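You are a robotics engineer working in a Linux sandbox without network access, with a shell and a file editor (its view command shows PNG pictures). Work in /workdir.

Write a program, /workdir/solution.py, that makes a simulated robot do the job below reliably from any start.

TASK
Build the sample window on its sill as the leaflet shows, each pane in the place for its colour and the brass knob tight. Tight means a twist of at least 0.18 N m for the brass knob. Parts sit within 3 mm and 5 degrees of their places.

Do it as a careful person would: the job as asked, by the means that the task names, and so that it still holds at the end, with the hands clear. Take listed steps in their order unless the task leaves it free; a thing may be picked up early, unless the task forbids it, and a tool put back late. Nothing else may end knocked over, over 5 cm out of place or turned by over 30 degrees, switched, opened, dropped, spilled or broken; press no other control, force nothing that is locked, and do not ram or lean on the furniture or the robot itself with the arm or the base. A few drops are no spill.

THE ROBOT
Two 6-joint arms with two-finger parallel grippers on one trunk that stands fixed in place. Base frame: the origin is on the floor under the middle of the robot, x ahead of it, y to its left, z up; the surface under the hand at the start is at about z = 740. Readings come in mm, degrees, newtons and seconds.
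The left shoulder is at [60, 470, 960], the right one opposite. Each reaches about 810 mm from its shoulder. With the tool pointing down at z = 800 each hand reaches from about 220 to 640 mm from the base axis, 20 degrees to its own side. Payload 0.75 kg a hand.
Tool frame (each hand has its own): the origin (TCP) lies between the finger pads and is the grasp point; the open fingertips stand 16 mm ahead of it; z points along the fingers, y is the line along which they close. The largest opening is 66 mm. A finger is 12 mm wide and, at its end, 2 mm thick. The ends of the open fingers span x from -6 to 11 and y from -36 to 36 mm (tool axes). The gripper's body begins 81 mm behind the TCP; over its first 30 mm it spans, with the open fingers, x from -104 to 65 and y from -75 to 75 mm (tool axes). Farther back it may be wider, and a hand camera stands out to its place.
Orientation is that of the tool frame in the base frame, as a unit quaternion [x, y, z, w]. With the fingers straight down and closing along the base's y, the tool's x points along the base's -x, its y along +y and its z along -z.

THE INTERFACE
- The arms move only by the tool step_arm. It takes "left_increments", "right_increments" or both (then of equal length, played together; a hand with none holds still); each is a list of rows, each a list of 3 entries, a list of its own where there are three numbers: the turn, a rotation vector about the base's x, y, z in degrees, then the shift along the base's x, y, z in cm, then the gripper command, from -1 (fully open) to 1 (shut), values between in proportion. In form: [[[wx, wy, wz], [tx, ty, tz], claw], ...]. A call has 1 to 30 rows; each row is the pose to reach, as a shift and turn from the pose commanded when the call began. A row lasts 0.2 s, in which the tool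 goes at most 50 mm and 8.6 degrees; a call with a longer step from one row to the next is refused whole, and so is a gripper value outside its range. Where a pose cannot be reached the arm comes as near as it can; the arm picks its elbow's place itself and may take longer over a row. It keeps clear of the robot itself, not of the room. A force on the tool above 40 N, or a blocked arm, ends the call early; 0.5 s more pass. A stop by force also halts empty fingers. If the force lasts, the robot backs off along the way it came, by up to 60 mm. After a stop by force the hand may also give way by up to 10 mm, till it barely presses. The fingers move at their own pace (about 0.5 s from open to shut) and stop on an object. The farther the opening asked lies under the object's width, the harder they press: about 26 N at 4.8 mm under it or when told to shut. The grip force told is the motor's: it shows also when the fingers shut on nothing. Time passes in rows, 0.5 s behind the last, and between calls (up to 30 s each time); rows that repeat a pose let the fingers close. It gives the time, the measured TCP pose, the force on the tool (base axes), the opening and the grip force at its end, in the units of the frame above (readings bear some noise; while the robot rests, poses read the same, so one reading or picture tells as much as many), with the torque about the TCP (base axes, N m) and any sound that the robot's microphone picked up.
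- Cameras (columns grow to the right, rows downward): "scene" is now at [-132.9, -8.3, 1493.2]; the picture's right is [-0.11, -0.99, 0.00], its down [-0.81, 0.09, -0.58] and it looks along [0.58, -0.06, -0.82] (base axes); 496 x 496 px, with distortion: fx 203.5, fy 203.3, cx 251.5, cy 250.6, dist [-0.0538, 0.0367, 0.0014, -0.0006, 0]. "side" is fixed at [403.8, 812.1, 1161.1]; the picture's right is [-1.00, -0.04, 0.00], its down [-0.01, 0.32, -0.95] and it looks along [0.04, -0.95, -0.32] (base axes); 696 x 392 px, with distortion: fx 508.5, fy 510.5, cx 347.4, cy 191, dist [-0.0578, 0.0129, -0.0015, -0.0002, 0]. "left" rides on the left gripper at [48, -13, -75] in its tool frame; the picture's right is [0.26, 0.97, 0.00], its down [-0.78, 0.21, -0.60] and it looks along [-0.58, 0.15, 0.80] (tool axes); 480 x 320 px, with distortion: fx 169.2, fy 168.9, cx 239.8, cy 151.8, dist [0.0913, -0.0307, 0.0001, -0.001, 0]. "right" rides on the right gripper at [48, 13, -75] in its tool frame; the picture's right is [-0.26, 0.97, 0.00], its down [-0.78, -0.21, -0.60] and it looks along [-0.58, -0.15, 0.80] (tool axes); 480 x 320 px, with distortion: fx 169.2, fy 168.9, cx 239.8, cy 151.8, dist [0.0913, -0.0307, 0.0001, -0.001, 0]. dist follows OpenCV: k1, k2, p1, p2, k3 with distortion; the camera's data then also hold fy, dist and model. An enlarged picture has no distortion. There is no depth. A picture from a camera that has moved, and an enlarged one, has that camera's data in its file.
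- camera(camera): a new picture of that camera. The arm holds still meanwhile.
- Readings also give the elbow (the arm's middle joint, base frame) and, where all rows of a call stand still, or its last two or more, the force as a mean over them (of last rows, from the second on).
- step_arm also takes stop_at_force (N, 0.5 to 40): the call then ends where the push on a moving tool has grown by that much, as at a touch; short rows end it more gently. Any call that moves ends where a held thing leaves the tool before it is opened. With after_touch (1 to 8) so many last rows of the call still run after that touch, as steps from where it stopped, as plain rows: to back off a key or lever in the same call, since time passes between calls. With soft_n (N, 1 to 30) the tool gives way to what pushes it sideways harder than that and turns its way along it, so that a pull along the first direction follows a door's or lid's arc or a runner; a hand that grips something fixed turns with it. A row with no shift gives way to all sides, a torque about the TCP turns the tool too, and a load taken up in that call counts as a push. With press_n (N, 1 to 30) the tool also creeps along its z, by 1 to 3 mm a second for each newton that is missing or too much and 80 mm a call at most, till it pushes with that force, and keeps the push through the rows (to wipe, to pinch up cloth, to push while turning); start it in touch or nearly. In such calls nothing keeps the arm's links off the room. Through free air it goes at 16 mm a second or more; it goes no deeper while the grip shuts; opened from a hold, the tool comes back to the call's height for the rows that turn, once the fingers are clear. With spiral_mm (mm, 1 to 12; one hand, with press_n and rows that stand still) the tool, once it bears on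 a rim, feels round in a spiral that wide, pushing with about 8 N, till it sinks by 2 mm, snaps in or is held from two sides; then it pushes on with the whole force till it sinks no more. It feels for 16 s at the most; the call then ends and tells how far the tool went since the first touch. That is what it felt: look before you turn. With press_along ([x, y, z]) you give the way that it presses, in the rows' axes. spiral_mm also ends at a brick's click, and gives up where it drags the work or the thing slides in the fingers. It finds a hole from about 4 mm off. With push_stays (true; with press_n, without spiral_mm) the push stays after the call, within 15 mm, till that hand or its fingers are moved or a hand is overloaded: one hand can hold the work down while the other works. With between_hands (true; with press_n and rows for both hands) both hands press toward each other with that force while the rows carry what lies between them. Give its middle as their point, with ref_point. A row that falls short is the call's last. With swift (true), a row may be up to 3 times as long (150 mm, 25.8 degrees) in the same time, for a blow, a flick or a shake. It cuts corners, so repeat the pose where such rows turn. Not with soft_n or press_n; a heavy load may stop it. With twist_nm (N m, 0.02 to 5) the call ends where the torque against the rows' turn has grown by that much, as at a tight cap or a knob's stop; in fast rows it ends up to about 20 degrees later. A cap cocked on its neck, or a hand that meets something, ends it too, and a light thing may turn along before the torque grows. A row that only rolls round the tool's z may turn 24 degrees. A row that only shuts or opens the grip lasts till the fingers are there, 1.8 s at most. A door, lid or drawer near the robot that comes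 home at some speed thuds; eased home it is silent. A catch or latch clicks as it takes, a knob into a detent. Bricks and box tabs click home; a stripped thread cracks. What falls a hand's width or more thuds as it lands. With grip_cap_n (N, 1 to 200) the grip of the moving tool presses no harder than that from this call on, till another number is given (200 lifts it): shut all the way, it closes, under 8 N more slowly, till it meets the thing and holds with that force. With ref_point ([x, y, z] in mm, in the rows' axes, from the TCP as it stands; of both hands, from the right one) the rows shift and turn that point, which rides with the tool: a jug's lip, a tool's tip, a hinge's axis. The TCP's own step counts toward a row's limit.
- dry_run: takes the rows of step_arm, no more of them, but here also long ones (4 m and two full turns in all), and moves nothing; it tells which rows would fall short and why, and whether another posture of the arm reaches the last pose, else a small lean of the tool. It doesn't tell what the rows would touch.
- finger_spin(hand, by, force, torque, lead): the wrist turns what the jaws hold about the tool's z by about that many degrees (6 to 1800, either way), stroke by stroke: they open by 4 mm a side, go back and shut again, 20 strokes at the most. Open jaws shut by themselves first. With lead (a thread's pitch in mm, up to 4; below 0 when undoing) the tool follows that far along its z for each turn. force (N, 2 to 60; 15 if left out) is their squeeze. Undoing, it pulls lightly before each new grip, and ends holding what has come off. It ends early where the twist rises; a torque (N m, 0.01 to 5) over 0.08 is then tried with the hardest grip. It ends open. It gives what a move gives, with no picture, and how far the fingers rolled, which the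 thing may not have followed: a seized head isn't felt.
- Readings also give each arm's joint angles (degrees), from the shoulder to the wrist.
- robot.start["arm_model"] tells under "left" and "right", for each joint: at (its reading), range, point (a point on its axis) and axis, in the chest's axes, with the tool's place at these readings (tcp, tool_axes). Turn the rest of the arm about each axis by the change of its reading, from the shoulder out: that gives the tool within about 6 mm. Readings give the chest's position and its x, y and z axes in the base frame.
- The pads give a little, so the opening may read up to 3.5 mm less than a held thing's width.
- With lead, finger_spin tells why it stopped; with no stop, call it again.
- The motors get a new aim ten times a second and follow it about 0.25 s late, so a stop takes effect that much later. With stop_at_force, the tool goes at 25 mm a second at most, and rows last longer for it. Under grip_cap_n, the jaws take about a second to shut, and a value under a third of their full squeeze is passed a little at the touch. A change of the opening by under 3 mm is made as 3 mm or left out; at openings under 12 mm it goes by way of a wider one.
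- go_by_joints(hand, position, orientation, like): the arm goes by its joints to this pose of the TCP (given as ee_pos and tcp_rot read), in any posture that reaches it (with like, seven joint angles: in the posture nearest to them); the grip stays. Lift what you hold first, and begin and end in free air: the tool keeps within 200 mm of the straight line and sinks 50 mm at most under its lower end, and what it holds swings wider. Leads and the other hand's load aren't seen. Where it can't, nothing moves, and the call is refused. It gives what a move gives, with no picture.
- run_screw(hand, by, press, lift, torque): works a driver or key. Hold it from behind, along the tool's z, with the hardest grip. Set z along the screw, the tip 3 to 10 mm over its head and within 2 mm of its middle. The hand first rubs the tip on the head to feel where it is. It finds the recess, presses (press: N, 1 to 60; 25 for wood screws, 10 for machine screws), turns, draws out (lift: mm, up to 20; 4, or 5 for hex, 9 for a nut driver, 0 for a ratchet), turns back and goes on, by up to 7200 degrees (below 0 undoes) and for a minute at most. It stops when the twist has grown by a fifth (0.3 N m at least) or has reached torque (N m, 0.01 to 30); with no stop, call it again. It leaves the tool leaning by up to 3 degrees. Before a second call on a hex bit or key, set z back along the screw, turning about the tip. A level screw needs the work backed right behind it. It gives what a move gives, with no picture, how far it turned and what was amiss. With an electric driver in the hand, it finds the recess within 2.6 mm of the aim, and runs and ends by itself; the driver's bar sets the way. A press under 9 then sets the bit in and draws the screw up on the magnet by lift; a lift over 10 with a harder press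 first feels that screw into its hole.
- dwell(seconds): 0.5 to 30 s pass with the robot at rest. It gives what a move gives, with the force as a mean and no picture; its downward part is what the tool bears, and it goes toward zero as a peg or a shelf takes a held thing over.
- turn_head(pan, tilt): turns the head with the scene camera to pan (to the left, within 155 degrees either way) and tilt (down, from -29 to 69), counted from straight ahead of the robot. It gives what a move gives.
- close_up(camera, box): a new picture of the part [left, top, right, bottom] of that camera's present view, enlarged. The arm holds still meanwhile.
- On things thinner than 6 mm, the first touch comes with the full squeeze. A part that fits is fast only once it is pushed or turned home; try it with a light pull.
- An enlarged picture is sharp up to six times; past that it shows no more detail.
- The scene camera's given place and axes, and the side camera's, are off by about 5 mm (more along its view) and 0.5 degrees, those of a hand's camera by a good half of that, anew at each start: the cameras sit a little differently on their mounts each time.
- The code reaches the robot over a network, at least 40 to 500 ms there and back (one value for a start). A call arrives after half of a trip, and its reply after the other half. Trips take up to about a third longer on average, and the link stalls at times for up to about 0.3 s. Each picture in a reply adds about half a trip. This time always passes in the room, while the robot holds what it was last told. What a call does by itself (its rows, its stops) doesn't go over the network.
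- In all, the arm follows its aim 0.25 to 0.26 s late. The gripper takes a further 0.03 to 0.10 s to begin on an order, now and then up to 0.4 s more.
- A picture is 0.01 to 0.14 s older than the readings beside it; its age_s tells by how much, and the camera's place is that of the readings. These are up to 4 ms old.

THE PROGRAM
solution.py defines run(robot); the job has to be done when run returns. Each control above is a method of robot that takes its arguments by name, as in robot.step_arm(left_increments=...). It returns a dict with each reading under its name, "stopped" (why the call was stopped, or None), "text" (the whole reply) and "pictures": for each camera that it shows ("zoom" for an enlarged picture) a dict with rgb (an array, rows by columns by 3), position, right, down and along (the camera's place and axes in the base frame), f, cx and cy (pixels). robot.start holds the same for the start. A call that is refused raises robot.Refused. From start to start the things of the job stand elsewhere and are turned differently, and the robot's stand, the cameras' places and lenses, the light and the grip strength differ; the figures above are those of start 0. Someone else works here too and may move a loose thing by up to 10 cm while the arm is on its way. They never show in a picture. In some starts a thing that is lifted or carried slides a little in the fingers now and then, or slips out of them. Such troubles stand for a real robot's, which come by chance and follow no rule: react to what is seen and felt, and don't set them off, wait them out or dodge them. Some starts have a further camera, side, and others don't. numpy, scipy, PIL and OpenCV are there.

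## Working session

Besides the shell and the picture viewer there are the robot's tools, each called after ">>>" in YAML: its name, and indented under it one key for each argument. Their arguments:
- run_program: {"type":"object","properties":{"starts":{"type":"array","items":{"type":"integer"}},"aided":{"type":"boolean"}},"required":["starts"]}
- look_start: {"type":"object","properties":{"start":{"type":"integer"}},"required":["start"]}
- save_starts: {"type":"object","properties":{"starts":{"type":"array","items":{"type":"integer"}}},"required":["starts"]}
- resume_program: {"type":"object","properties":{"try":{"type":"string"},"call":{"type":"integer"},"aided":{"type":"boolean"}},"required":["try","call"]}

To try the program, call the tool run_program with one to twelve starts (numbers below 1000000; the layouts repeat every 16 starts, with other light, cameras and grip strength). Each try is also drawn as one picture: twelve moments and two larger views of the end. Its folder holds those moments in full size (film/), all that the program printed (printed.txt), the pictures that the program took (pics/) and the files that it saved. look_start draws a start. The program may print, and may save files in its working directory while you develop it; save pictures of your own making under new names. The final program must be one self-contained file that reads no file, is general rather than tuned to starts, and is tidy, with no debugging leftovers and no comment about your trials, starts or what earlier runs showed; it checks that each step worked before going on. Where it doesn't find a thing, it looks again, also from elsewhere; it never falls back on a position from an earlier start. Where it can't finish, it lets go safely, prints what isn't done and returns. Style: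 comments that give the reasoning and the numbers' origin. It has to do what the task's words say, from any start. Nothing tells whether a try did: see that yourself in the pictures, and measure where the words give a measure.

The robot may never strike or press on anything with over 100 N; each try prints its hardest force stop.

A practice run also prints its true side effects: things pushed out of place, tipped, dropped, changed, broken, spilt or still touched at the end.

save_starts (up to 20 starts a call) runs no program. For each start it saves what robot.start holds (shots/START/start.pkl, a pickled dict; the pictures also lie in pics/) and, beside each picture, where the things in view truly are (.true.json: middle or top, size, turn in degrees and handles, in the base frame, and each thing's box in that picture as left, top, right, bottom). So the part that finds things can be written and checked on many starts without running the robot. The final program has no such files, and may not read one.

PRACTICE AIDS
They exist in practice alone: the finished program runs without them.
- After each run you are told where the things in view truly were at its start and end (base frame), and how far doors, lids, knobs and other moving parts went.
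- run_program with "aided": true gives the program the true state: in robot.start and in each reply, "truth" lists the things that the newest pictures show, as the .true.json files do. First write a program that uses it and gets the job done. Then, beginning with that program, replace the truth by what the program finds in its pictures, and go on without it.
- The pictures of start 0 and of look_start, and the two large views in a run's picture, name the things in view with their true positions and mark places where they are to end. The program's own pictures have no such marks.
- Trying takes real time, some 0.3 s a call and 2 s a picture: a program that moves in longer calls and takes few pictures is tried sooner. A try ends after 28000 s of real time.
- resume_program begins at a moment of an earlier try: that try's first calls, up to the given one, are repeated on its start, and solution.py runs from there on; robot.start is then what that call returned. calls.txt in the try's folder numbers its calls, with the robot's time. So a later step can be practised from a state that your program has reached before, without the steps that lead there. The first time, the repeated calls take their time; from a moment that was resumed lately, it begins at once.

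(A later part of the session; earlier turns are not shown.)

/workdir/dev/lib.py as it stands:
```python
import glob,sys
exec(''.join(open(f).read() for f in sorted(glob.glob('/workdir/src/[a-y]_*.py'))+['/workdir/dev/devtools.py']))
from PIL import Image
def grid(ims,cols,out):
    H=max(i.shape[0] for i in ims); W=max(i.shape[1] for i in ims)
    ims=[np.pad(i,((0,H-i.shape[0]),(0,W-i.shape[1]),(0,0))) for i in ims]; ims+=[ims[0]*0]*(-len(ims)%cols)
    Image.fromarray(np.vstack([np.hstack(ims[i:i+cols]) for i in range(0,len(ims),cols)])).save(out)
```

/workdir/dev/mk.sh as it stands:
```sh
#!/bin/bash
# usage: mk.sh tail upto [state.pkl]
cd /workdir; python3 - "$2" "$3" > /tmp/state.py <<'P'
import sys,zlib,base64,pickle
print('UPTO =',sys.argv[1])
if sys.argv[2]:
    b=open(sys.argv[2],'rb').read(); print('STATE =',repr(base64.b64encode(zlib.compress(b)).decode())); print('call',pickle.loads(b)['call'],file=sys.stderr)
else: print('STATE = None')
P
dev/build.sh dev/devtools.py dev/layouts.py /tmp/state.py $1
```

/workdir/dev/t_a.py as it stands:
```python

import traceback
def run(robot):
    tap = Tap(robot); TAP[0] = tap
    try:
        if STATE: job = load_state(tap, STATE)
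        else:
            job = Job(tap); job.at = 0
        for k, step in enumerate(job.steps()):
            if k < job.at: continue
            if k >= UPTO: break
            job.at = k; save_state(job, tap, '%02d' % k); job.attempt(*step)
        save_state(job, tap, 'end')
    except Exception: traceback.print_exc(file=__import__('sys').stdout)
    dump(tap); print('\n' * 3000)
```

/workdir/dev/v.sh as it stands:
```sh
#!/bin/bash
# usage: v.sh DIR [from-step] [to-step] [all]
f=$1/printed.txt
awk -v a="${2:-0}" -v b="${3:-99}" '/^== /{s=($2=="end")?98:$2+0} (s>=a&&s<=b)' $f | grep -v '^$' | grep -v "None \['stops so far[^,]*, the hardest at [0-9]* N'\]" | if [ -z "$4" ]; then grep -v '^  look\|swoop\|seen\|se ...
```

```bash
cd /workdir; echo "    world.table=box((sx-250,sx+470),pm(640,sy),(720,740),'table')" >> dev/layouts.py; dev/mk.sh dev/t_a.py 99; (python3 dev/plantest.py 4 > /tmp/p1.txt 2>&1 &) ; python3 dev/plantest.py 7 > /tmp/p2.txt 2>&1; sleep 15; cat /tmp/p1.txt /tmp/p2.txt | cut -c1-130
```

```text
2224 solution.py
layout 4 (425, 40)
  fetch knob 26.0s L w27 at(0,20) tilt 30 az -30 camup [538.  20.] -> [270. 220.]
  mullion     5.7s c0.4  pick L w24 at(0,132) tilt 10 az 98 camup | seat L w24 at(0,132) tilt 10 az -90 camup fall 0 q3 54 q5 78
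  far stile   5.0s c0.0  pick L w24 at(0,132) tilt 0 az 98 cam | seat L w24 at(0,132) tilt 0 az 90 cam fall 0 q3 77 q5 76
  near stile  4.6s c3.0  pick L w24 at(0,60) tilt 60 az -82 camup | pass(up 0.9) | seat R w24 at(0,132) tilt 10 az 90 camup fall 0
  bronze      5.1s c2.9  pick R w5 at(0,28) tilt 10 az 91 camup | seat R w5 at(0,28) tilt 10 az 90 camup fall 23 q3 33 q5 93
  frosted    10.2s c5.9  pick R w5 at(42,28) tilt 60 az 91 camdn | pass(up 0.7) | seat L w5 at(0,28) tilt 10 az -90 camup fall 23 
  first bar  28.3s c0.3  pick L w20 at(0,8) tilt 10 az 173 camup | seat L w20 at(0,8) tilt 10 az -90 camup fall 2 q3 71 q5 72
  second bar 11.1s c0.7  pick R w20 at(0,8) tilt 10 az 0 camup | seat R w20 at(0,8) tilt 10 az 90 camup fall 2 q3 45 q5 82
  green       4.5s c0.4  pick R w5 at(0,28) tilt 20 az -89 camup | seat R w5 at(0,28) tilt 20 az 90 camup fall 0 q3 52 q5 77
  blue        4.6s c3.6  pick R w5 at(21,28) tilt 40 az 91 camdn | seat R w5 at(21,28) tilt 40 az 90 camdn fall 2 q3 42 q5 62
  rail        8.5s c0.7  pick L w28 at(0,4) tilt 10 az -93 camup | seat L w28 at(0,4) tilt 10 az -90 camup fall 0 q3 48 q5 84
  knob       12.5s c0.3  pick L w27 at(0,20) tilt 15 az 30 camdn | seat L w27 at(0,20) tilt 15 az -45 camdn fall 0 q3 60 q5 72
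  strokes L w27 at(0,16) tilt 45 az 0 camdn 165
layout 7 (475, -110)
  fetch second bar 45.8s R w20 at(0,8) tilt 20 az 80 camup [ 582. -158.] -> [ 330. -260.]
  fetch knob 10.5s R w27 at(0,20) tilt 40 az 45 camdn [573.   4.] -> [300.  20.]
  mullion     7.2s c3.1  pick L w24 at(0,60) tilt 50 az -73 camup | pass(up 1.0) | seat R w24 at(0,132) tilt 30 az 90 camup fall 0
  far stile   5.1s c1.1  pick L w24 at(0,132) tilt 30 az -73 camup | seat L w24 at(0,132) tilt 30 az -90 camup fall 0 q3 54 q5 64
  near stile  4.1s c2.9  pick L w24 at(0,35) tilt 60 az -73 camup | pass(up 0.9) | seat R w24 at(0,132) tilt 0 az -90 cam fall 0 q
  bronze      5.0s c1.6  pick R w5 at(0,28) tilt 10 az 108 camup | seat R w5 at(0,28) tilt 10 az 90 camup fall 23 q3 65 q5 82
  frosted     3.4s c5.0  pick R w5 at(0,28) tilt 20 az -72 camup | seat R w5 at(0,28) tilt 20 az 90 camup fall 63 q3 41 q5 83
  first bar  16.9s c2.4  pick R w20 at(0,8) tilt 10 az 103 camup | seat R w20 at(0,8) tilt 10 az 90 camup fall 18 q3 34 q5 89
  second bar 12.2s c0.3  pick R w20 at(0,8) tilt 10 az 150 camup | seat R w20 at(0,8) tilt 10 az 90 camup fall 2 q3 72 q5 73
  green       4.6s c0.1  pick R w5 at(0,28) tilt 10 az 108 camup | seat R w5 at(0,28) tilt 10 az 90 camup fall 0 q3 65 q5 82
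  blue        3.2s c0.9  pick R w5 at(0,28) tilt 30 az -72 camup | seat R w5 at(0,28) tilt 30 az 90 camup fall 0 q3 56 q5 70
  rail        7.5s c0.6  pick R w28 at(0,4) tilt 10 az 92 camup | seat R w28 at(0,4) tilt 10 az 90 camup fall 0 q3 53 q5 83
  knob       15.0s c0.2  pick R w27 at(0,20) tilt 15 az 45 camdn | seat R w27 at(0,20) tilt 15 az 45 camdn fall 0 q3 66 q5 70
  strokes R w27 at(0,16) tilt 5 az 0 camdn 175
```

>>> run_program:
  starts: [44,45,46,47,48,49,50,51,56,57,58,59]
  aided: true

```text
start 44: the simulator could not run this start; take another

start 45: the simulator could not run this start; take another

start 46: the simulator could not run this start; take another

start 47: the program did not end by itself; ended at 9 s after 10 calls; force stops 0; side effects: none; picture: runs/029_start47/film.png
truly, at the start (base frame, mm): window stile middle [650.0, 331.0, 837.0], turned -74.0 degrees; window mullion middle [583.0, 312.0, 845.0], turned -74.0 degrees; window stile middle [516.0, 294.0, 837.0], turned 106.0 degrees; frosted pane middle [651.0, -318.0, 781.0], turned -80.0 degrees; bronze pane middle [553.0, -336.0, 781.0], turned -80.0 degrees; tinted pane middle [700.0, -310.0, 781.0], turned -80.0 degrees; solar pane middle [602.0, -327.0, 781.0], turned -80.0 degrees; glazing bar middle [387.0, 124.0, 748.0], turned -123.0 degrees; glazing bar middle [402.0, -252.0, 748.0], turned -72.0 degrees; head rail middle [464.0, -103.0, 749.0], turned 91.0 degrees; brass knob middle [392.0, -44.0, 752.0], turned 14.0 degrees; window sill middle [575.0, -10.0, 755.0], turned -90.0 degrees; pane block middle [626.0, -323.0, 750.0], turned -80.0 degrees
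truly, at the end (base frame, mm): window stile middle [650.0, 331.0, 837.0], turned -74.0 degrees; window mullion middle [583.0, 312.0, 845.0], turned -74.0 degrees; window stile middle [516.0, 294.0, 837.0], turned 106.0 degrees; frosted pane middle [651.0, -318.0, 781.0], turned -80.0 degrees; bronze pane middle [553.0, -336.0, 781.0], turned -80.0 degrees; tinted pane middle [700.0, -310.0, 781.0], turned -80.0 degrees; solar pane middle [602.0, -327.0, 781.0], turned -80.0 degrees; glazing bar middle [387.0, 124.0, 748.0], turned -123.0 degrees; glazing bar middle [402.0, -252.0, 748.0], turned -72.0 degrees; head rail middle [464.0, -103.0, 749.0], turned 91.0 degrees; brass knob middle [392.0, -44.0, 752.0], turned 14.0 degrees; post block middle [583.0, 312.0, 754.0], turned -74.0 degrees
== 00 (call 0, 0 s)
   search leaflet 4.3 0.49
   search level 3.0 0.23

start 48: the simulator could not run this start; take another

start 49: the program did not end by itself; ended at 10 s after 10 calls; force stops 0; side effects: none; picture: runs/029_start49/film.png
truly, at the start (base frame, mm): window stile middle [489.0, 216.0, 837.0], turned -96.0 degrees; window mullion middle [419.0, 223.0, 845.0], turned -96.0 degrees; window stile middle [350.0, 230.0, 837.0], turned 84.0 degrees; frosted pane middle [554.0, -334.0, 781.0], turned -90.0 degrees; bronze pane middle [454.0, -334.0, 781.0], turned -90.0 degrees; tinted pane middle [604.0, -333.0, 781.0], turned -90.0 degrees; solar pane middle [504.0, -334.0, 781.0], turned -90.0 degrees; glazing bar middle [340.0, 367.0, 748.0], turned -174.0 degrees; glazing bar middle [294.0, -259.0, 748.0], turned 122.0 degrees; head rail middle [381.0, -78.0, 749.0], turned -86.0 degrees; brass knob middle [287.0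, 2.0, 752.0], turned 103.0 degrees; window sill middle [475.0, -60.0, 755.0], turned -90.0 degrees; post block middle [419.0, 223.0, 754.0], turned -96.0 degrees; pane block middle [529.0, -334.0, 750.0], turned -90.0 degrees; leaflet middle [763.0, 43.0, 873.0], turned -84.0 degrees
truly, at the end (base frame, mm): window stile middle [489.0, 216.0, 837.0], turned -96.0 degrees; window mullion middle [419.0, 223.0, 845.0], turned -96.0 degrees; window stile middle [350.0, 230.0, 837.0], turned 84.0 degrees; frosted pane middle [554.0, -334.0, 781.0], turned -90.0 degrees; bronze pane middle [454.0, -334.0, 781.0], turned -90.0 degrees; tinted pane middle [604.0, -333.0, 781.0], turned -90.0 degrees; solar pane middle [504.0, -334.0, 781.0], turned -90.0 degrees; glazing bar middle [340.0, 367.0, 748.0], turned -174.0 degrees; glazing bar middle [294.0, -259.0, 748.0], turned 122.0 degrees; head rail middle [381.0, -78.0, 749.0], turned -86.0 degrees; brass knob middle [287.0, 2.0, 752.0], turned 103.0 degrees; pane block middle [529.0, -334.0, 750.0], turned -90.0 degrees; post block middle [419.0, 223.0, 754.0], turned -96.0 degrees
== 00 (call 0, 0 s)
   search leaflet 4.1 0.49
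   search level 3.3 0.25

start 50: the simulator could not run this start; take another

start 51: the simulator could not run this start; take another

start 56: the simulator could not run this start; take another

start 57: the simulator could not run this start; take another

start 58: the simulator could not run this start; take another

start 59: the simulator could not run this start; take another
```

```bash
cd /workdir; ls -d runs/029*; ls -la runs/029_start47; cat runs/029_start47/printed.txt | head; cat runs/029_start47/calls.txt; free -m; df -h /workdir /tmp; du -sh runs; ps aux --sort=-rss | head -8 | cut -c1-200; cat /sys/fs/cgroup/memory.max /sys/fs/cgroup/memory.peak /sys/fs/cgroup/memory.events 2>/dev/null
```

```text
runs/029_start44
runs/029_start45
runs/029_start46
runs/029_start47
runs/029_start48
runs/029_start49
runs/029_start50
runs/029_start51
runs/029_start56
runs/029_start57
runs/029_start58
runs/029_start59
total 1276
drwxr-xr-x  4 agent agent   4096 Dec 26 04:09 .
drwxr-xr-x 65 agent agent   4096 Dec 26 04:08 ..
-rw-r--r--  1 agent agent    178 Jan  1  1970 calls.txt
drwxr-xr-x  2 agent agent   4096 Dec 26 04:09 film
-rw-r--r--  1 agent agent 938129 Jan  1  1970 film.png
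drwxr-xr-x  2 agent agent   4096 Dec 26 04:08 pics
-rw-r--r--  1 agent agent     72 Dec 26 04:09 printed.txt
-rw-r--r--  1 agent agent 121690 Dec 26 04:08 solution.py
-rw-r--r--  1 agent agent 215105 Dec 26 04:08 state_00.pkl
== 00 (call 0, 0 s)
   search leaflet 4.3 0.49
   search level 3.0 0.23
1 0.8 s step_arm
2 1.8 s step_arm
3 4.3 s go_by_joints
4 6.6 s go_by_joints
5 7.8 s turn_head
6 7.9 s camera
7 8.1 s close_up
8 8.3 s close_up
9 8.4 s close_up
10 8.6 s close_up
               total        used        free      shared  buff/cache   available
Mem:            3984         394        3336          13         502        3589
Swap:              0           0           0
Filesystem      Size  Used Avail Use% Mounted on
/dev/vda        252G   10G   72G  13% /
/dev/vda        252G   10G   72G  13% /
8.2G	runs
USER       PID %CPU %MEM    VSZ   RSS TTY      STAT START   TIME COMMAND
root         1  0.4  0.3  66212 14244 ?        S<Ll Dec25   1:52 /process_api --firecracker-init --addr 0.0.0.0:2024 --max-ws-buffer-size 32768 --block-local-connections --log-vsock-port 5002 --contro
agent    17371  0.0  0.1   7112  4240 ?        R    05:02   0:00 ps aux --sort=-rss
agent    17373  0.0  0.0   7696  3272 ?        S    05:02   0:00 cut -c1-200
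agent      445  0.0  0.0   6016  3240 ?        Ss   Dec25   0:00 bash /dev/fd/3
agent    17359  0.0  0.0   6016  3232 ?        S    05:02   0:00 bash /dev/fd/3
agent    17372  0.0  0.0   7696  3168 ?        S    05:02   0:00 head -8
```

```bash
cd /workdir; for d in runs/029*; do echo $d $(ls $d | grep -c look) $(ls $d | grep -v look | grep -v "state_" | tr '\n' ' ') $(ls $d | grep state_ | tail -1) $(ls -lt --time-style=+%H:%M $d | sed -n 2p | awk '{print $6}'); done; ls runs/029_start44/.link | head -5; ls runs/029_start44/.link | wc -l; du -sh runs/029_start44/.link; tail -5 runs/029_start44/printed.txt
```

```text
runs/029_start44 272 pics printed.txt solution.py state_17.pkl 04:54
runs/029_start45 187 pics printed.txt solution.py state_16.pkl 04:55
runs/029_start46 171 pics printed.txt solution.py state_17.pkl 04:32
runs/029_start47 0 calls.txt film film.png pics printed.txt solution.py state_00.pkl 04:09
runs/029_start48 173 pics printed.txt solution.py state_15.pkl 04:32
runs/029_start49 0 calls.txt film film.png pics printed.txt solution.py state_00.pkl 04:09
runs/029_start50 255 pics printed.txt solution.py state_17.pkl 04:55
runs/029_start51 239 pics printed.txt solution.py state_18.pkl 04:54
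runs/029_start56 259 pics printed.txt solution.py state_16.pkl 04:55
runs/029_start57 215 pics printed.txt solution.py state_18.pkl 04:54
runs/029_start58 261 pics printed.txt solution.py state_17.pkl 04:55
runs/029_start59 251 pics printed.txt solution.py state_15.pkl 04:55
answer0
answer1
answer10
answer100
answer101
1889
7.6M	runs/029_start44/.link
   search knob 4.6 0.32
  look 269 (#935) 0.2s s l l far stile 14 0.86, knob 126 0.54, left 110 0.95, mullion 7 0.86, pane block 14 0.46, sill 192 0.53
   width 27.3 21.8 off [ 0.26 -0.77 -1.16  0.12  0.11  0.14]
  look 270 (#941) 0.2s s l l far stile 27 0.79, first bar 20 0.89, knob 128 0.51, left 205 0.67, mullion 4 0.92, pane block 32 0.59, second bar 3 0.95, sill 288 0.66
  look 271 (#941) 0.3s s l l far stile 27 0.79, first bar 19 0.92, knob 127 0.49, left 204 0.66, mullion 4 0.92, pane block 32 0.59, second bar 3 0.95, sill 286 0.64
```

```bash
cd /workdir; for s in 44 45 46 48 50; do echo "######## $s"; W=150 dev/v.sh runs/029_start$s | grep -v "^== \|   left \[\|   lock" | awk '/stroke turns/{n++; if(n%6) {last=$0; next}} {print}' ; done
```

```text
######## 44
pull pane block [-22.21 -44.8   -0.1 ]
   pulled [ 20.45 -41.39   0.05  -0.04  -0.01   1.24]
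mullion L w26 at(0,132) tilt 40 az -23 camup seat cost 2.4
near stile L w24 at(0,132) tilt 20 az 67 camup seat cost 1.2
   MISSED
far stile L w26 at(0,132) tilt 40 az -22 camdn pass cost 4.4
far stile R w26 at(0,61) tilt 50 az 105 camup seat cost 1.9
bronze R w5 at(0,28) tilt 60 az -55 camup seat cost 11.4
   SHIFTED bronze 0.34 0.78 [ 2.04 -1.65  0.11  2.12 -0.15 -0.26]
   #385 step_arm None ['heard: thud']
frosted R w5 at(-42,28) tilt 30 az -54 camdn pass cost 10.8
frosted L w5 at(1,27) tilt 41 az -135 camup seat cost 7.3
second bar L w20 at(0,8) tilt 45 az -36 camdn seat cost 7.0
first bar R w20 at(17,8) tilt 10 az 23 camup pass cost 13.0
first bar L w20 at(-33,8) tilt 18 az -14 camdn pass cost 10.4
first bar R w20 at(16,9) tilt 92 az 108 camup seat cost 8.2
green R w5 at(0,28) tilt 59 az -55 camup seat cost 6.0
blue R w5 at(-42,28) tilt 20 az -54 camup pass cost 7.1
   #711 step_arm stopped in row 13 (right hand): the held thing left the tool; the commanded pose is now the measured one ['stopped in row 13 (right h
SETBACK the blue slipped out of the right hand
   MOVED knob 0.693428059215353 [  0.63   0.03   0.02   2.    -0.87 -86.76]
   back in slot? blue (np.int64(70), np.float64(0.20499948116276032))
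   back in slot? blue None
   back in slot? blue None
   back in slot? blue None
   back in slot? blue (np.int64(5), np.float64(0.9007806604738896))
blue R w5 at(-21,28) tilt 30 az -56 camdn pass cost 7.3
   SHIFTED blue 0.25 0.63 [-11.5    0.3    5.12   0.23   7.94   0.04]
blue L w5 at(23,27) tilt 51 az -120 camup seat cost 4.0
rail R w28 at(40,4) tilt 40 az 88 camup pass cost 9.5
rail L w28 at(-40,-4) tilt 56 az -87 camup seat cost 5.0
knob L w27 at(0,16) tilt 36 az -91 camdn seat cost 1.6
######## 45
fetch second bar R w20 at(0,8) tilt 25 az 40 camdn [ 290. -100.]
   laid [-0.74  0.76  0.44 -0.07  0.24  0.13]
mullion L w24 at(0,132) tilt 10 az -94 camup seat cost 0.4
near stile L w24 at(0,132) tilt 0 az 165 cam seat cost 0.0
far stile L w26 at(0,60) tilt 60 az -3 camup pass cost 3.1
far stile R w26 at(0,130) tilt 20 az 54 camdn seat cost 0.1
bronze R w5 at(0,28) tilt 10 az 114 camup seat cost 2.9
frosted R w5 at(42,28) tilt 60 az 115 camdn pass cost 5.9
frosted L w5 at(-1,28) tilt 60 az -111 camup seat cost 1.8
second bar L w20 at(0,8) tilt 10 az -57 camup seat cost 1.0
first bar L w20 at(-17,8) tilt 25 az -116 camup rest cost 4.5
   laid [ 2.    0.83  0.85 -0.05 -0.45  0.26]
first bar R w20 at(0,8) tilt 10 az -90 camup seat cost 0.7
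   SHIFTED first bar 0.69 0.83 [ 0.1   0.28 -1.25 -0.73 -3.96 -0.96]
   MISSED
green R w5 at(0,28) tilt 20 az 114 camup seat cost 0.4
blue R w5 at(0,28) tilt 40 az 115 camup seat cost 3.6
rail L w28 at(0,4) tilt 10 az 92 camup seat cost 0.7
######## 46
mullion L w24 at(0,132) tilt 10 az -74 camup seat cost 0.1
near stile L w24 at(0,110) tilt 0 az 169 cam seat cost 0.0
far stile L w24 at(0,132) tilt 20 az 109 camup seat cost 1.0
bronze R w5 at(0,28) tilt 30 az 66 camup seat cost 5.5
frosted R w5 at(42,28) tilt 60 az 66 camdn pass cost 5.9
frosted L w5 at(-2,28) tilt 59 az -110 camup seat cost 1.6
first bar L w20 at(0,8) tilt 10 az 54 camup seat cost 0.3
second bar R w20 at(0,8) tilt 20 az -86 camup seat cost 3.0
   MISSED
   MISSED
green R w5 at(0,28) tilt 30 az 66 camup seat cost 1.0
blue R w5 at(21,28) tilt 50 az 65 camup pass cost 3.9
   SHIFTED blue 0.63 0.81 [ 0.01 -0.01  0.1  -0.36 -0.04  0.05]
blue L w5 at(-21,27) tilt 19 az -91 camup seat cost 0.9
rail L w28 at(0,4) tilt 10 az 89 camup seat cost 0.4
######## 48
mullion L w24 at(0,132) tilt 40 az -81 camup seat cost 2.8
far stile L w26 at(0,132) tilt 20 az 9 camup seat cost 0.6
near stile L w26 at(0,35) tilt 60 az 9 camup pass cost 3.1
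   SHIFTED near stile 0.38 0.88 [ 0.51 -0.62 -0.05 -0.28 -1.27  0.03]
near stile R w26 at(3,132) tilt 26 az 9 camup seat cost 0.3
bronze R w5 at(0,28) tilt 29 az 90 camup seat cost 5.3
   SHIFTED bronze 0.37 0.58 [ 0.06  0.81 -0.19 -0.87  0.04 -0.17]
frosted R w5 at(42,0) tilt 30 az 90 camup pass cost 10.3
   SHIFTED frosted 0.46 0.60 [-0.21  0.15 -0.18 -1.15  0.05  0.39]
frosted L w5 at(1,28) tilt 26 az -42 camdn seat cost 6.5
second bar L w20 at(0,8) tilt 25 az -92 camup seat cost 4.2
   MOVED second bar 0.04793009914645545 [ 67.75 -48.87   0.24  -0.03   0.05  -2.84]
SETBACK the second bar is not where it was
second bar L w20 at(0,8) tilt 25 az -95 camup seat cost 4.2
   MISSED
first bar R w20 at(0,8) tilt 20 az -133 camup seat cost 3.1
green R w5 at(0,28) tilt 29 az 90 camup seat cost 1.1
   SHIFTED sill 0.65 0.78 [ 0.14 -0.38  0.2   0.78  0.08 -0.3 ]
blue R w5 at(42,0) tilt 31 az 91 camup pass cost 5.2
   SHIFTED pane block 0.43 0.58 [ 0.03  1.52  0.01 -0.13 -0.05  0.36]
   SHIFTED blue 0.10 0.60 [ -0.02   0.74 -26.84   0.2   -8.84   1.55]
######## 50
mullion L w24 at(0,132) tilt 20 az 81 camup seat cost 0.8
far stile L w26 at(0,132) tilt 10 az -9 camdn seat cost 0.1
near stile L w24 at(0,60) tilt 50 az -98 camup pass cost 3.1
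near stile R w24 at(0,131) tilt 31 az 91 camup seat cost 0.5
bronze R w5 at(0,28) tilt 20 az -94 camup seat cost 4.8
SETBACK the bronze cannot be seated as it is held
bronze R w4 at(1,34) tilt 30 az 51 camdn pass cost 14.0
bronze L w4 at(41,27) tilt 40 az -14 camdn pass cost 6.6
bronze R w4 at(0,26) tilt 46 az 121 camup seat cost 4.8
frosted R w5 at(42,0) tilt 50 az 86 camup pass cost 5.9
frosted L w4 at(-2,29) tilt 78 az -8 camup seat cost 2.1
second bar L w20 at(0,8) tilt 10 az 89 camup seat cost 0.5
   SHIFTED second bar 0.60 0.75 [-0.29  0.09 -1.82 -0.55  4.49  0.44]
   MISSED
   SHIFTED second bar 0.54 0.75 [ 0.07 -0.25  1.32 -1.01 -3.93 -0.11]
   MISSED
first bar L w20 at(0,8) tilt 0 az -164 cam rest cost 6.3
   laid [-0.03 -0.24 -0.15 -0.21 -0.04  0.02]
first bar R w20 at(0,8) tilt 15 az -90 camup seat cost 2.5
green R w5 at(0,28) tilt 30 az 86 camup seat cost 0.9
blue R w5 at(21,28) tilt 50 az 85 camdn pass cost 3.9
blue L w4 at(-21,31) tilt 20 az -88 camup seat cost 0.9
rail L w28 at(0,4) tilt 20 az -84 camup seat cost 1.0
knob L w27 at(0,20) tilt 20 az -166 camdn seat cost 0.5
   SHIFTED knob 0.29 0.48 [-0.83 -0.35 -3.93 -0.06  8.69 -0.79]
```

```bash
cd /workdir; for s in 51 56 57 58 59; do echo "######## $s"; W=150 dev/v.sh runs/029_start$s | grep -v "^== \|   left \[\|   lock" | awk '/stroke turns/{n++; if(n%6) {last=$0; next}} {print}' ; done
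```

```text
######## 51
mullion L w24 at(0,60) tilt 50 az -62 camup pass cost 3.6
mullion R w24 at(0,133) tilt 30 az 91 camup seat cost 1.0
far stile L w26 at(0,85) tilt 30 az 29 camdn seat cost 1.3
near stile L w26 at(0,35) tilt 60 az 28 camup pass cost 3.0
near stile R w26 at(0,131) tilt 22 az 29 camdn seat cost 0.2
bronze R w5 at(0,28) tilt 19 az -64 camup seat cost 3.8
   SHIFTED bronze 0.61 0.73 [ 0.    0.02  0.72  0.66  0.83 -0.68]
frosted R w5 at(0,28) tilt 39 az 113 camup seat cost 8.1
first bar R w20 at(0,8) tilt 35 az -98 camup seat cost 6.1
second bar R w20 at(0,8) tilt 10 az 83 camup seat cost 0.9
green R w5 at(0,28) tilt 19 az 113 camup seat cost 0.7
blue R w5 at(0,28) tilt 40 az 113 camup seat cost 4.3
rail R w28 at(0,4) tilt 30 az 88 camup seat cost 1.9
   MOVED rail 0.11369142547014889 [-81.41 -40.17   0.09  -0.1    0.07   1.85]
SETBACK the rail is not where it was
rail R w28 at(0,4) tilt 30 az 90 camup seat cost 1.9
knob R w27 at(0,20) tilt 25 az -80 camdn seat cost 0.7
strokes R w27 at(0,16) tilt 45 az 0 camdn 130.0
   idle [0.32 0.16 0.17 0.33 0.41]
   stroke turns 1.73 height 2.3 grip 21 [0.14]
######## 56
fetch knob R w27 at(0,20) tilt 35 az 19 camdn [ 350. -220.]
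   laid [ 0.3  -1.37 -0.52 -0.12 -0.01 -0.33]
pull pane block [-19.87   2.28  -0.  ]
   pulled [ -0.34 -19.68  -0.21   0.01   0.07   0.01]
mullion L w26 at(0,132) tilt 30 az -14 camup pass cost 4.4
mullion R w26 at(0,58) tilt 49 az 90 camup seat cost 2.2
far stile L w26 at(0,85) tilt 30 az -14 camdn seat cost 2.3
near stile L w26 at(0,35) tilt 60 az -14 camup pass cost 3.3
SETBACK the left arm has no free way
   MOVED post block 0.8224893305124947 [-0.17 -1.66  0.08  0.06  0.06  0.03]
near stile L w24 at(0,60) tilt 50 az -104 camup pass cost 3.4
near stile R w24 at(0,130) tilt 30 az 91 camup seat cost 0.9
bronze R w5 at(0,28) tilt 40 az 84 camup seat cost 7.0
frosted R w5 at(0,28) tilt 70 az 83 camdn seat cost 13.2
first bar R w20 at(34,8) tilt 10 az 76 camup pass cost 11.4
first bar L w20 at(-17,7) tilt 85 az -26 camdn seat cost 8.5
second bar R w20 at(0,8) tilt 30 az 86 camup seat cost 5.1
   MOVED second bar 0.055736945045724164 [ 97.22 -12.65   0.34  -0.02   0.02   0.26]
SETBACK the second bar is not where it was
second bar R w20 at(0,8) tilt 25 az 86 camup seat cost 4.2
green R w5 at(0,28) tilt 40 az 82 camup seat cost 1.7
   SHIFTED green 0.48 0.67 [-0.06  0.3  -0.08 -0.94 -0.29  0.11]
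blue R w5 at(21,28) tilt 20 az 82 camup pass cost 8.8
blue L w4 at(-21,29) tilt 52 az -77 camup seat cost 5.8
rail R w28 at(20,4) tilt 40 az 86 camup seat cost 4.0
SETBACK the rail has not gone home
rail R w28 at(40,4) tilt 43 az 90 camdn seat cost 6.5
SETBACK the rail has not gone home
rail R w28 at(40,4) tilt 53 az 90 camup seat cost 9.8
######## 57
fetch first bar R w44 at(17,8) tilt 35 az 54 camdn [320. -20.]
   laid [-1.31  2.34  1.25  0.29  0.34 -0.05]
mullion L w24 at(0,60) tilt 50 az -102 camup pass cost 3.3
mullion R w24 at(-1,131) tilt 30 az 91 camup seat cost 0.8
far stile L w24 at(0,132) tilt 40 az -102 camup seat cost 2.1
near stile L w24 at(0,60) tilt 60 az -102 camup pass cost 3.0
near stile R w24 at(0,131) tilt 30 az 102 camup seat cost 0.2
bronze R w5 at(0,28) tilt 9 az -65 camup seat cost 2.1
frosted R w5 at(0,28) tilt 41 az -66 camdn seat cost 7.6
second bar R w20 at(0,8) tilt 30 az -82 camdn seat cost 5.0
first bar R w20 at(0,8) tilt 10 az 118 camup seat cost 0.6
green R w5 at(0,28) tilt 21 az -65 camup seat cost 0.4
blue R w5 at(0,28) tilt 41 az -66 camdn seat cost 3.0
rail R w28 at(0,4) tilt 20 az 79 camup seat cost 1.2
knob R w27 at(0,20) tilt 19 az 144 camdn seat cost 0.5
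strokes R w27 at(0,16) tilt 35 az 0 camdn 144.99999999999997
   idle [0.29 0.18 0.   0.19 0.3  0.33]
######## 58
fetch knob R w27 at(0,20) tilt 25 az 46 camdn [ 260. -100.]
   #64 step_arm stopped in row 13 (right hand): the held thing left the tool; the commanded pose is now the measured one ['stopped in row 13 (right ha
SETBACK the knob slipped out of the right hand
fetch knob R w27 at(0,20) tilt 10 az 1 camdn [ 290. -260.]
   laid [ 0.08 -0.01  0.21 -0.11 -0.05  0.03]
mullion L w24 at(0,132) tilt 20 az -67 camup seat cost 0.8
near stile L w26 at(0,132) tilt 10 az -158 camup seat cost 0.1
far stile L w24 at(0,35) tilt 60 az -68 camup pass cost 2.9
far stile R w24 at(0,131) tilt 13 az 70 cam seat cost 0.0
bronze R w5 at(0,28) tilt 9 az 95 camup seat cost 1.7
frosted R w5 at(42,28) tilt 60 az 97 camdn pass cost 6.2
frosted L w5 at(1,29) tilt 60 az -110 camup seat cost 1.9
second bar L w20 at(0,8) tilt 9 az -49 camup seat cost 0.7
first bar R w20 at(0,8) tilt 10 az 179 camup seat cost 0.4
green R w5 at(0,28) tilt 10 az 96 camup seat cost 0.2
blue R w5 at(0,28) tilt 30 az 96 camup seat cost 1.6
rail R w28 at(0,4) tilt 20 az 93 camup seat cost 0.9
knob R w27 at(0,20) tilt 20 az -31 camdn seat cost 0.5
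   SHIFTED sill 0.56 0.83 [-0.27 -0.09  0.08 -0.63 -0.34 -0.3 ]
   MISSED
   SHIFTED sill 0.62 0.84 [0.06 0.01 0.01 0.51 0.36 0.29]
   SHIFTED sill 0.59 0.84 [-0.36 -0.05  0.15 -0.51 -0.56 -0.34]
   MISSED
   SHIFTED sill 0.56 0.85 [ 0.31 -0.07  0.03  0.66  0.39  0.21]
   SHIFTED sill 0.58 0.84 [-0.21 -0.07  0.04 -0.67 -0.34 -0.18]
   MISSED
   SHIFTED sill 0.54 0.85 [ 0.33  0.25 -0.14  0.86  0.51  0.34]
   SHIFTED sill 0.59 0.84 [-0.1  -0.09  0.06 -0.69 -0.28 -0.17]
   MISSED
   SHIFTED sill 0.59 0.85 [ 0.11  0.14 -0.14  0.75  0.43  0.2 ]
   SHIFTED sill 0.61 0.84 [-0.03 -0.03  0.11 -0.59 -0.24 -0.11]
   MISSED
   SHIFTED sill 0.60 0.86 [ 0.11  0.08 -0.13  0.84  0.16  0.05]
   SHIFTED sill 0.62 0.84 [-0.01  0.08  0.06 -0.57 -0.07  0.04]
   MISSED
   SHIFTED sill 0.57 0.86 [-0.02  0.02 -0.06  0.9   0.18  0.02]
SETBACK the knob does not go in
######## 59
fetch knob L w27 at(0,20) tilt 25 az -26 camdn [320. -20.]
   MOVED knob 0.5019801755225298 [ -0.9   -0.23   0.33  -0.05  -0.   -86.27]
SETBACK the left arm cannot reach there
fetch knob L w27 at(0,20) tilt 20 az -36 camup [350. 140.]
   MOVED knob 0.6810994761309547 [ -0.67   1.97   1.01  -0.13   0.1  -61.01]
   #72 step_arm stopped in row 5 (left hand): the force on the tool passed its limit at 40 N (the readings are from after the stop); the commanded pos
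SETBACK the left hand does not get to its place
fetch knob L w27 at(0,20) tilt 20 az 22 camup [350. 140.]
   laid [-0.22 -0.51 -1.41 -0.07 -0.11  0.06]
pull pane block [-58.97 -11.06  -0.15]
   pulled [ -0.22 -61.03   0.35  -0.02  -0.03   0.08]
mullion L w26 at(0,132) tilt 20 az 177 camup seat cost 0.7
far stile L w26 at(0,132) tilt 10 az -2 camdn seat cost 0.1
near stile L w26 at(0,60) tilt 50 az 177 camup pass cost 3.9
near stile R w26 at(-2,133) tilt 40 az 90 camup seat cost 1.3
bronze R w5 at(42,0) tilt 31 az 103 camup pass cost 10.3
   SHIFTED bronze 0.23 0.60 [ 0.77  1.12 -0.23 -1.35 -0.63 -0.07]
bronze L w5 at(0,28) tilt 24 az -41 camdn seat cost 6.6
frosted R w5 at(42,28) tilt 60 az 101 camdn pass cost 6.8
   SHIFTED pane block 0.29 0.43 [ 0.06 -3.06  0.24  0.03  0.25 -0.14]
   SHIFTED frosted 0.28 0.54 [-0.68 -1.77  0.14  3.57  0.29 -0.2 ]
frosted L w5 at(-1,26) tilt 59 az -110 camup seat cost 2.3
second bar L w20 at(0,8) tilt 10 az 114 camup seat cost 0.6
   MOVED second bar 0.019813913786664316 [22.58 48.86 -0.41  0.09 -0.02 11.24]
SETBACK the second bar is not where it was
   MOVED pane block 0.3538284725260597 [ 0.08  2.6  -0.07 -0.16 -0.01 -0.1 ]
second bar L w20 at(0,8) tilt 10 az 124 camup seat cost 0.7
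first bar R w20 at(0,8) tilt 50 az 0 camdn seat cost 7.7
green R w5 at(0,28) tilt 50 az 100 camup seat cost 4.5
   MISSED
   MISSED
   MISSED
blue R w5 at(21,28) tilt 50 az 101 camdn pass cost 4.9
   SHIFTED blue 0.16 0.57 [-0.7  -3.   -0.22  4.42  0.45  0.26]
```

```bash
cd /workdir; cat dev/looks.py; grep -n -B8 -A42 "blue slipped" runs/029_start44/printed.txt | grep -v "search\|swoop" | cut -c1-230; echo; grep -n -B12 -A3 "SHIFTED blue 0.10" runs/029_start48/printed.txt | cut -c1-230
```

```text
import sys,cv2,numpy as np
d=sys.argv[1]; ims=[cv2.imread('%s/look%03d.jpg'%(d,int(i))) for i in sys.argv[2:]]
W=max(i.shape[1] for i in ims)
cv2.imwrite('/tmp/a.png',np.vstack([np.pad(i,((0,2),(0,W-i.shape[1]),(0,0))) for i in ims]))
392-  look 199 (#702) 0.3s s r r blue 151 0.67, far stile 55 0.89, green 5 0.79, pane block 638 0.65, rail 38 0.55, right 70 0.84, sill 132 0.88
393-  look 200 (#702) 0.4s s r r blue 149 0.66, far stile 55 0.89, green 5 0.79, pane block 633 0.67, rail 38 0.63, right 71 0.83, sill 131 0.88
394-  look 201 (#702) 0.3s s r r blue 157 0.70, far stile 55 0.89, green 5 0.79, pane block 644 0.66, rail 38 0.56, right 71 0.83, sill 132 0.89
395-  look 202 (#708) 0.2s s r r blue 151 0.69, far stile 63 0.89, green 6 0.76, pane block 603 0.67, rail 31 0.64, right 100 0.86, sill 143 0.88
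396-  look 203 (#708) 0.3s s r r blue 152 0.70, far stile 61 0.89, green 6 0.76, pane block 604 0.68, rail 32 0.68, right 100 0.86, sill 141 0.88
397-  look 204 (#708) 0.3s s r r blue 157 0.80, far stile 62 0.89, green 6 0.76, pane block 609 0.69, rail 31 0.65, right 100 0.86, sill 142 0.88
398-   width 4.2 21.7 off [ 0.45 -0.45  0.78 -0.24  0.02  0.07]
399-   #711 step_arm stopped in row 13 (right hand): the held thing left the tool; the commanded pose is now the measured one ['stopped in row 13 (right hand): the held thing left the tool; the commanded pose is now the measured o
400:SETBACK the blue slipped out of the right hand
401-  look 205 (#718) 0.1s s s s bronze 9 0.00, far stile 43 0.94, first bar 39 0.91, frosted 12 0.95, green 27 0.68, knob 24 0.73, mullion 49 0.58, near stile 84 0.93, pane block 232 0.68, post block 75 0.93, rail 155 0.78, secon
403-  look 206 (#718) 0.3s s s s bronze 9 0.00, far stile 43 0.93, first bar 39 0.92, frosted 12 0.95, green 27 0.68, knob 24 0.73, mullion 49 0.58, near stile 84 0.93, pane block 232 0.69, post block 75 0.93, rail 138 0.83, secon
404-  look 207 (#718) 0.1s s s s bronze 9 0.00, far stile 43 0.94, first bar 39 0.91, frosted 12 0.95, green 27 0.68, knob 24 0.73, mullion 49 0.58, near stile 83 0.93, pane block 232 0.69, post block 75 0.93, rail 155 0.78, secon
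406-  look 208 (#718) 0.2s s s s bronze 9 0.00, far stile 43 0.94, first bar 39 0.91, frosted 12 0.95, green 27 0.68, knob 24 0.73, mullion 49 0.58, near stile 83 0.93, pane block 232 0.68, post block 75 0.93, rail 155 0.78, secon
407-  look 209 (#718) 0.1s s s s bronze 9 0.00, far stile 43 0.94, first bar 39 0.91, frosted 12 0.95, green 27 0.68, knob 24 0.73, mullion 49 0.58, near stile 83 0.94, pane block 232 0.69, post block 75 0.93, rail 155 0.78, secon
409-  look 210 (#718) 0.2s s s s bronze 9 0.00, far stile 43 0.94, first bar 39 0.91, frosted 12 0.95, green 27 0.68, knob 24 0.73, mullion 49 0.58, near stile 83 0.94, pane block 232 0.69, post block 75 0.94, rail 155 0.78, secon
410-  look 211 (#718) 0.1s s s s bronze 9 0.00, far stile 43 0.94, first bar 39 0.91, frosted 12 0.95, green 27 0.68, knob 25 0.70, mullion 49 0.58, near stile 83 0.94, pane block 232 0.69, post block 75 0.93, rail 155 0.78, secon
412-  look 212 (#718) 0.2s s s s bronze 9 0.00, far stile 43 0.94, first bar 39 0.91, frosted 12 0.95, green 27 0.68, knob 25 0.70, mullion 49 0.58, near stile 83 0.94, pane block 232 0.69, post block 75 0.93, rail 154 0.78, secon
413-  look 213 (#718) 0.1s s s s bronze 9 0.00, far stile 43 0.94, first bar 39 0.91, frosted 12 0.95, green 27 0.68, knob 25 0.69, mullion 49 0.58, near stile 83 0.94, pane block 232 0.69, post block 75 0.93, rail 155 0.78, secon
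415-  look 214 (#718) 0.1s s s s bronze 9 0.00, far stile 43 0.94, first bar 39 0.91, frosted 12 0.95, green 27 0.68, knob 24 0.75, mullion 49 0.58, near stile 83 0.94, pane block 232 0.69, post block 75 0.93, rail 155 0.78, secon
416-   MOVED knob 0.693428059215353 [  0.63   0.03   0.02   2.    -0.87 -86.76]
417-  look 215 (#718) 0.1s s s s blue 70 0.20, bronze 9 0.00, far stile 43 0.94, first bar 39 0.91, frosted 12 0.95, green 28 0.67, knob 24 0.70, mullion 49 0.58, near stile 83 0.94, pane block 235 0.65, post block 75 0.93, rail 1
418-   back in slot? blue (np.int64(70), np.float64(0.20499948116276032))
419-  look 216 (#721) 0.1s l l left 31 0.93, near stile 27 0.73, post block 29 0.85, rail 48 0.79, sill 40 0.75
420-  look 217 (#721) 0.1s l l left 30 0.93, near stile 28 0.69, post block 29 0.85, rail 47 0.80, second bar 1 0.93, sill 42 0.73
421-   back in slot? blue None
422-  look 218 (#724) 0.2s l l knob 19 0.60, left 100 0.95, near stile 31 0.85, pane block 7 0.60, post block 25 0.91, rail 45 0.66, sill 94 0.67
423-  look 219 (#724) 0.1s l l knob 19 0.61, left 100 0.95, near stile 31 0.85, pane block 7 0.64, post block 25 0.91, rail 45 0.65, sill 94 0.67
424-   back in slot? blue None
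425-  look 220 (#727) 0.2s l l bronze 3 0.93, frosted 2 0.93, left 31 0.95, mullion 16 0.90, post block 11 0.92, rail 194 0.84, second bar 8 0.87, sill 190 0.56
426-  look 221 (#727) 0.1s l l bronze 3 0.93, frosted 3 0.83, left 31 0.95, mullion 16 0.90, post block 11 0.92, rail 194 0.84, second bar 8 0.87, sill 191 0.55
427-   back in slot? blue None
428-  look 222 (#731) 0.1s l l far stile 32 0.74, first bar 16 0.86, green 14 0.60, knob 27 0.64, left 106 0.94, mullion 97 0.79, near stile 6 0.61, pane block 13 0.67, rail 172 0.72, second bar 42 0.77, sill 334 0.72
429-  look 223 (#731) 0.1s l l blue 5 0.90, far stile 32 0.78, first bar 18 0.86, green 14 0.60, knob 27 0.66, left 106 0.94, mullion 97 0.79, near stile 6 0.64, pane block 18 0.73, rail 170 0.71, second bar 43 0.78, sill 336 0.72
430-   back in slot? blue (np.int64(5), np.float64(0.9007806604738896))
431-blue R w5 at(-21,28) tilt 30 az -56 camdn pass cost 7.3
432-  look 224 (#738) 0.3s s r r blue 186 0.48, far stile 54 0.93, green 6 0.57, pane block 671 0.62, right 95 0.74, sill 93 0.83
433-  look 225 (#738) 0.4s s r r blue 186 0.44, far stile 54 0.93, green 6 0.57, pane block 674 0.61, right 95 0.74, sill 93 0.83
434-  look 226 (#738) 0.3s s r r blue 186 0.50, far stile 54 0.93, green 6 0.57, pane block 674 0.62, right 95 0.74, sill 93 0.83
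435-  look 227 (#743) 0.2s s r r blue 190 0.50, far stile 54 0.93, green 6 0.73, pane block 676 0.60, right 119 0.77, sill 93 0.84
436-  look 228 (#743) 0.3s s r r blue 190 0.53, far stile 54 0.93, green 6 0.73, pane block 677 0.61, right 119 0.77, sill 93 0.84
437-  look 229 (#743) 0.3s s r r blue 196 0.54, far stile 54 0.93, green 6 0.73, pane block 679 0.62, right 119 0.77, sill 93 0.84
438-   width 4.2 22.2 off [-3.15  0.92 -3.79  0.09 -0.01  0.39]
439-  look 230 (#750) 0.2s s r r blue 192 0.25, far stile 42 0.94, green 2 0.84, pane block 713 0.68, right 229 0.33, sill 75 0.90
440-  look 231 (#750) 0.3s s r r blue 198 0.63, far stile 42 0.94, green 2 0.84, pane block 701 0.68, right 230 0.65, sill 75 0.90
441-   SHIFTED blue 0.25 0.63 [-11.5    0.3    5.12   0.23   7.94   0.04]
442-  look 232 (#755) 0.4s s r r blue 232 0.71, bronze 13 0.66, far stile 163 0.87, first bar 114 0.93, frosted 6 0.93, green 87 0.68, knob 24 0.64, mullion 86 0.67, near stile 2 0.59, pane block 18 0.79, post block 7 0.58, rail 1

365-   left [ 0.46  1.7   0.29 -1.15 -0.5  -0.42]
366-== 15 (call 638, 1240 s)
367-blue R w5 at(42,0) tilt 31 az 91 camup pass cost 5.2
368-  look 165 (#643) 0.3s s r r blue 176 0.42, first bar 27 0.85, green 19 0.58, near stile 60 0.78, pane block 669 0.43, rail 60 0.92, right 74 0.39, sill 157 0.74
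369-  look 166 (#643) 0.4s s r r blue 173 0.55, first bar 27 0.85, green 19 0.58, near stile 60 0.79, pane block 681 0.58, rail 60 0.92, right 74 0.39, sill 157 0.74
370-   SHIFTED pane block 0.43 0.58 [ 0.03  1.52  0.01 -0.13 -0.05  0.36]
371-  look 167 (#643) 0.4s s r r blue 174 0.54, first bar 27 0.85, green 19 0.58, near stile 60 0.79, pane block 682 0.58, rail 60 0.92, right 74 0.39, sill 157 0.74
372-  look 168 (#648) 0.3s s r r blue 186 0.76, first bar 27 0.81, green 21 0.63, near stile 62 0.74, pane block 661 0.67, rail 63 0.91, right 117 0.25, sill 163 0.72
373-  look 169 (#648) 0.4s s r r blue 186 0.76, first bar 27 0.81, green 21 0.63, near stile 62 0.74, pane block 662 0.67, rail 63 0.91, right 117 0.25, sill 163 0.72
374-   width 4.3 20.8 off [ 0.3   0.24  0.16 -0.35 -0.05  0.03]
375-  look 170 (#654) 0.7s s r r blue 229 0.10, first bar 24 0.85, green 18 0.52, near stile 61 0.77, pane block 664 0.64, rail 17 0.95, right 257 0.13, sill 153 0.75
376-  look 171 (#654) 0.4s s r r blue 168 0.60, first bar 24 0.85, green 18 0.52, near stile 61 0.77, pane block 580 0.74, rail 17 0.95, right 205 0.56, sill 153 0.75
377:   SHIFTED blue 0.10 0.60 [ -0.02   0.74 -26.84   0.2   -8.84   1.55]
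378-  look 172 (#660) 0.5s s r r blue 203 0.70, far stile 118 0.85, first bar 40 0.82, green 44 0.50, knob 1 0.63, mullion 51 0.59, near stile 42 0.71, post block 21 0.94, rail 44 0.78, right 238 0.68, second bar 106 0.77, sill 48
```

```bash
cd /workdir; python3 dev/looks.py runs/029_start44 204 229 231; cp /tmp/a.png /tmp/b.png; python3 dev/looks.py runs/029_start48 169 171; python3 -c "
import cv2
for f in ('/tmp/a.png','/tmp/b.png'): print(cv2.imread(f).shape)"; ls runs/029_start44/pics | head -5; ls runs/029_start44/pics | wc -l
```

```text
(996, 1468, 3)
(1494, 1468, 3)
000_left.json
000_left.png
000_right.json
000_right.png
000_scene.json
1162
```

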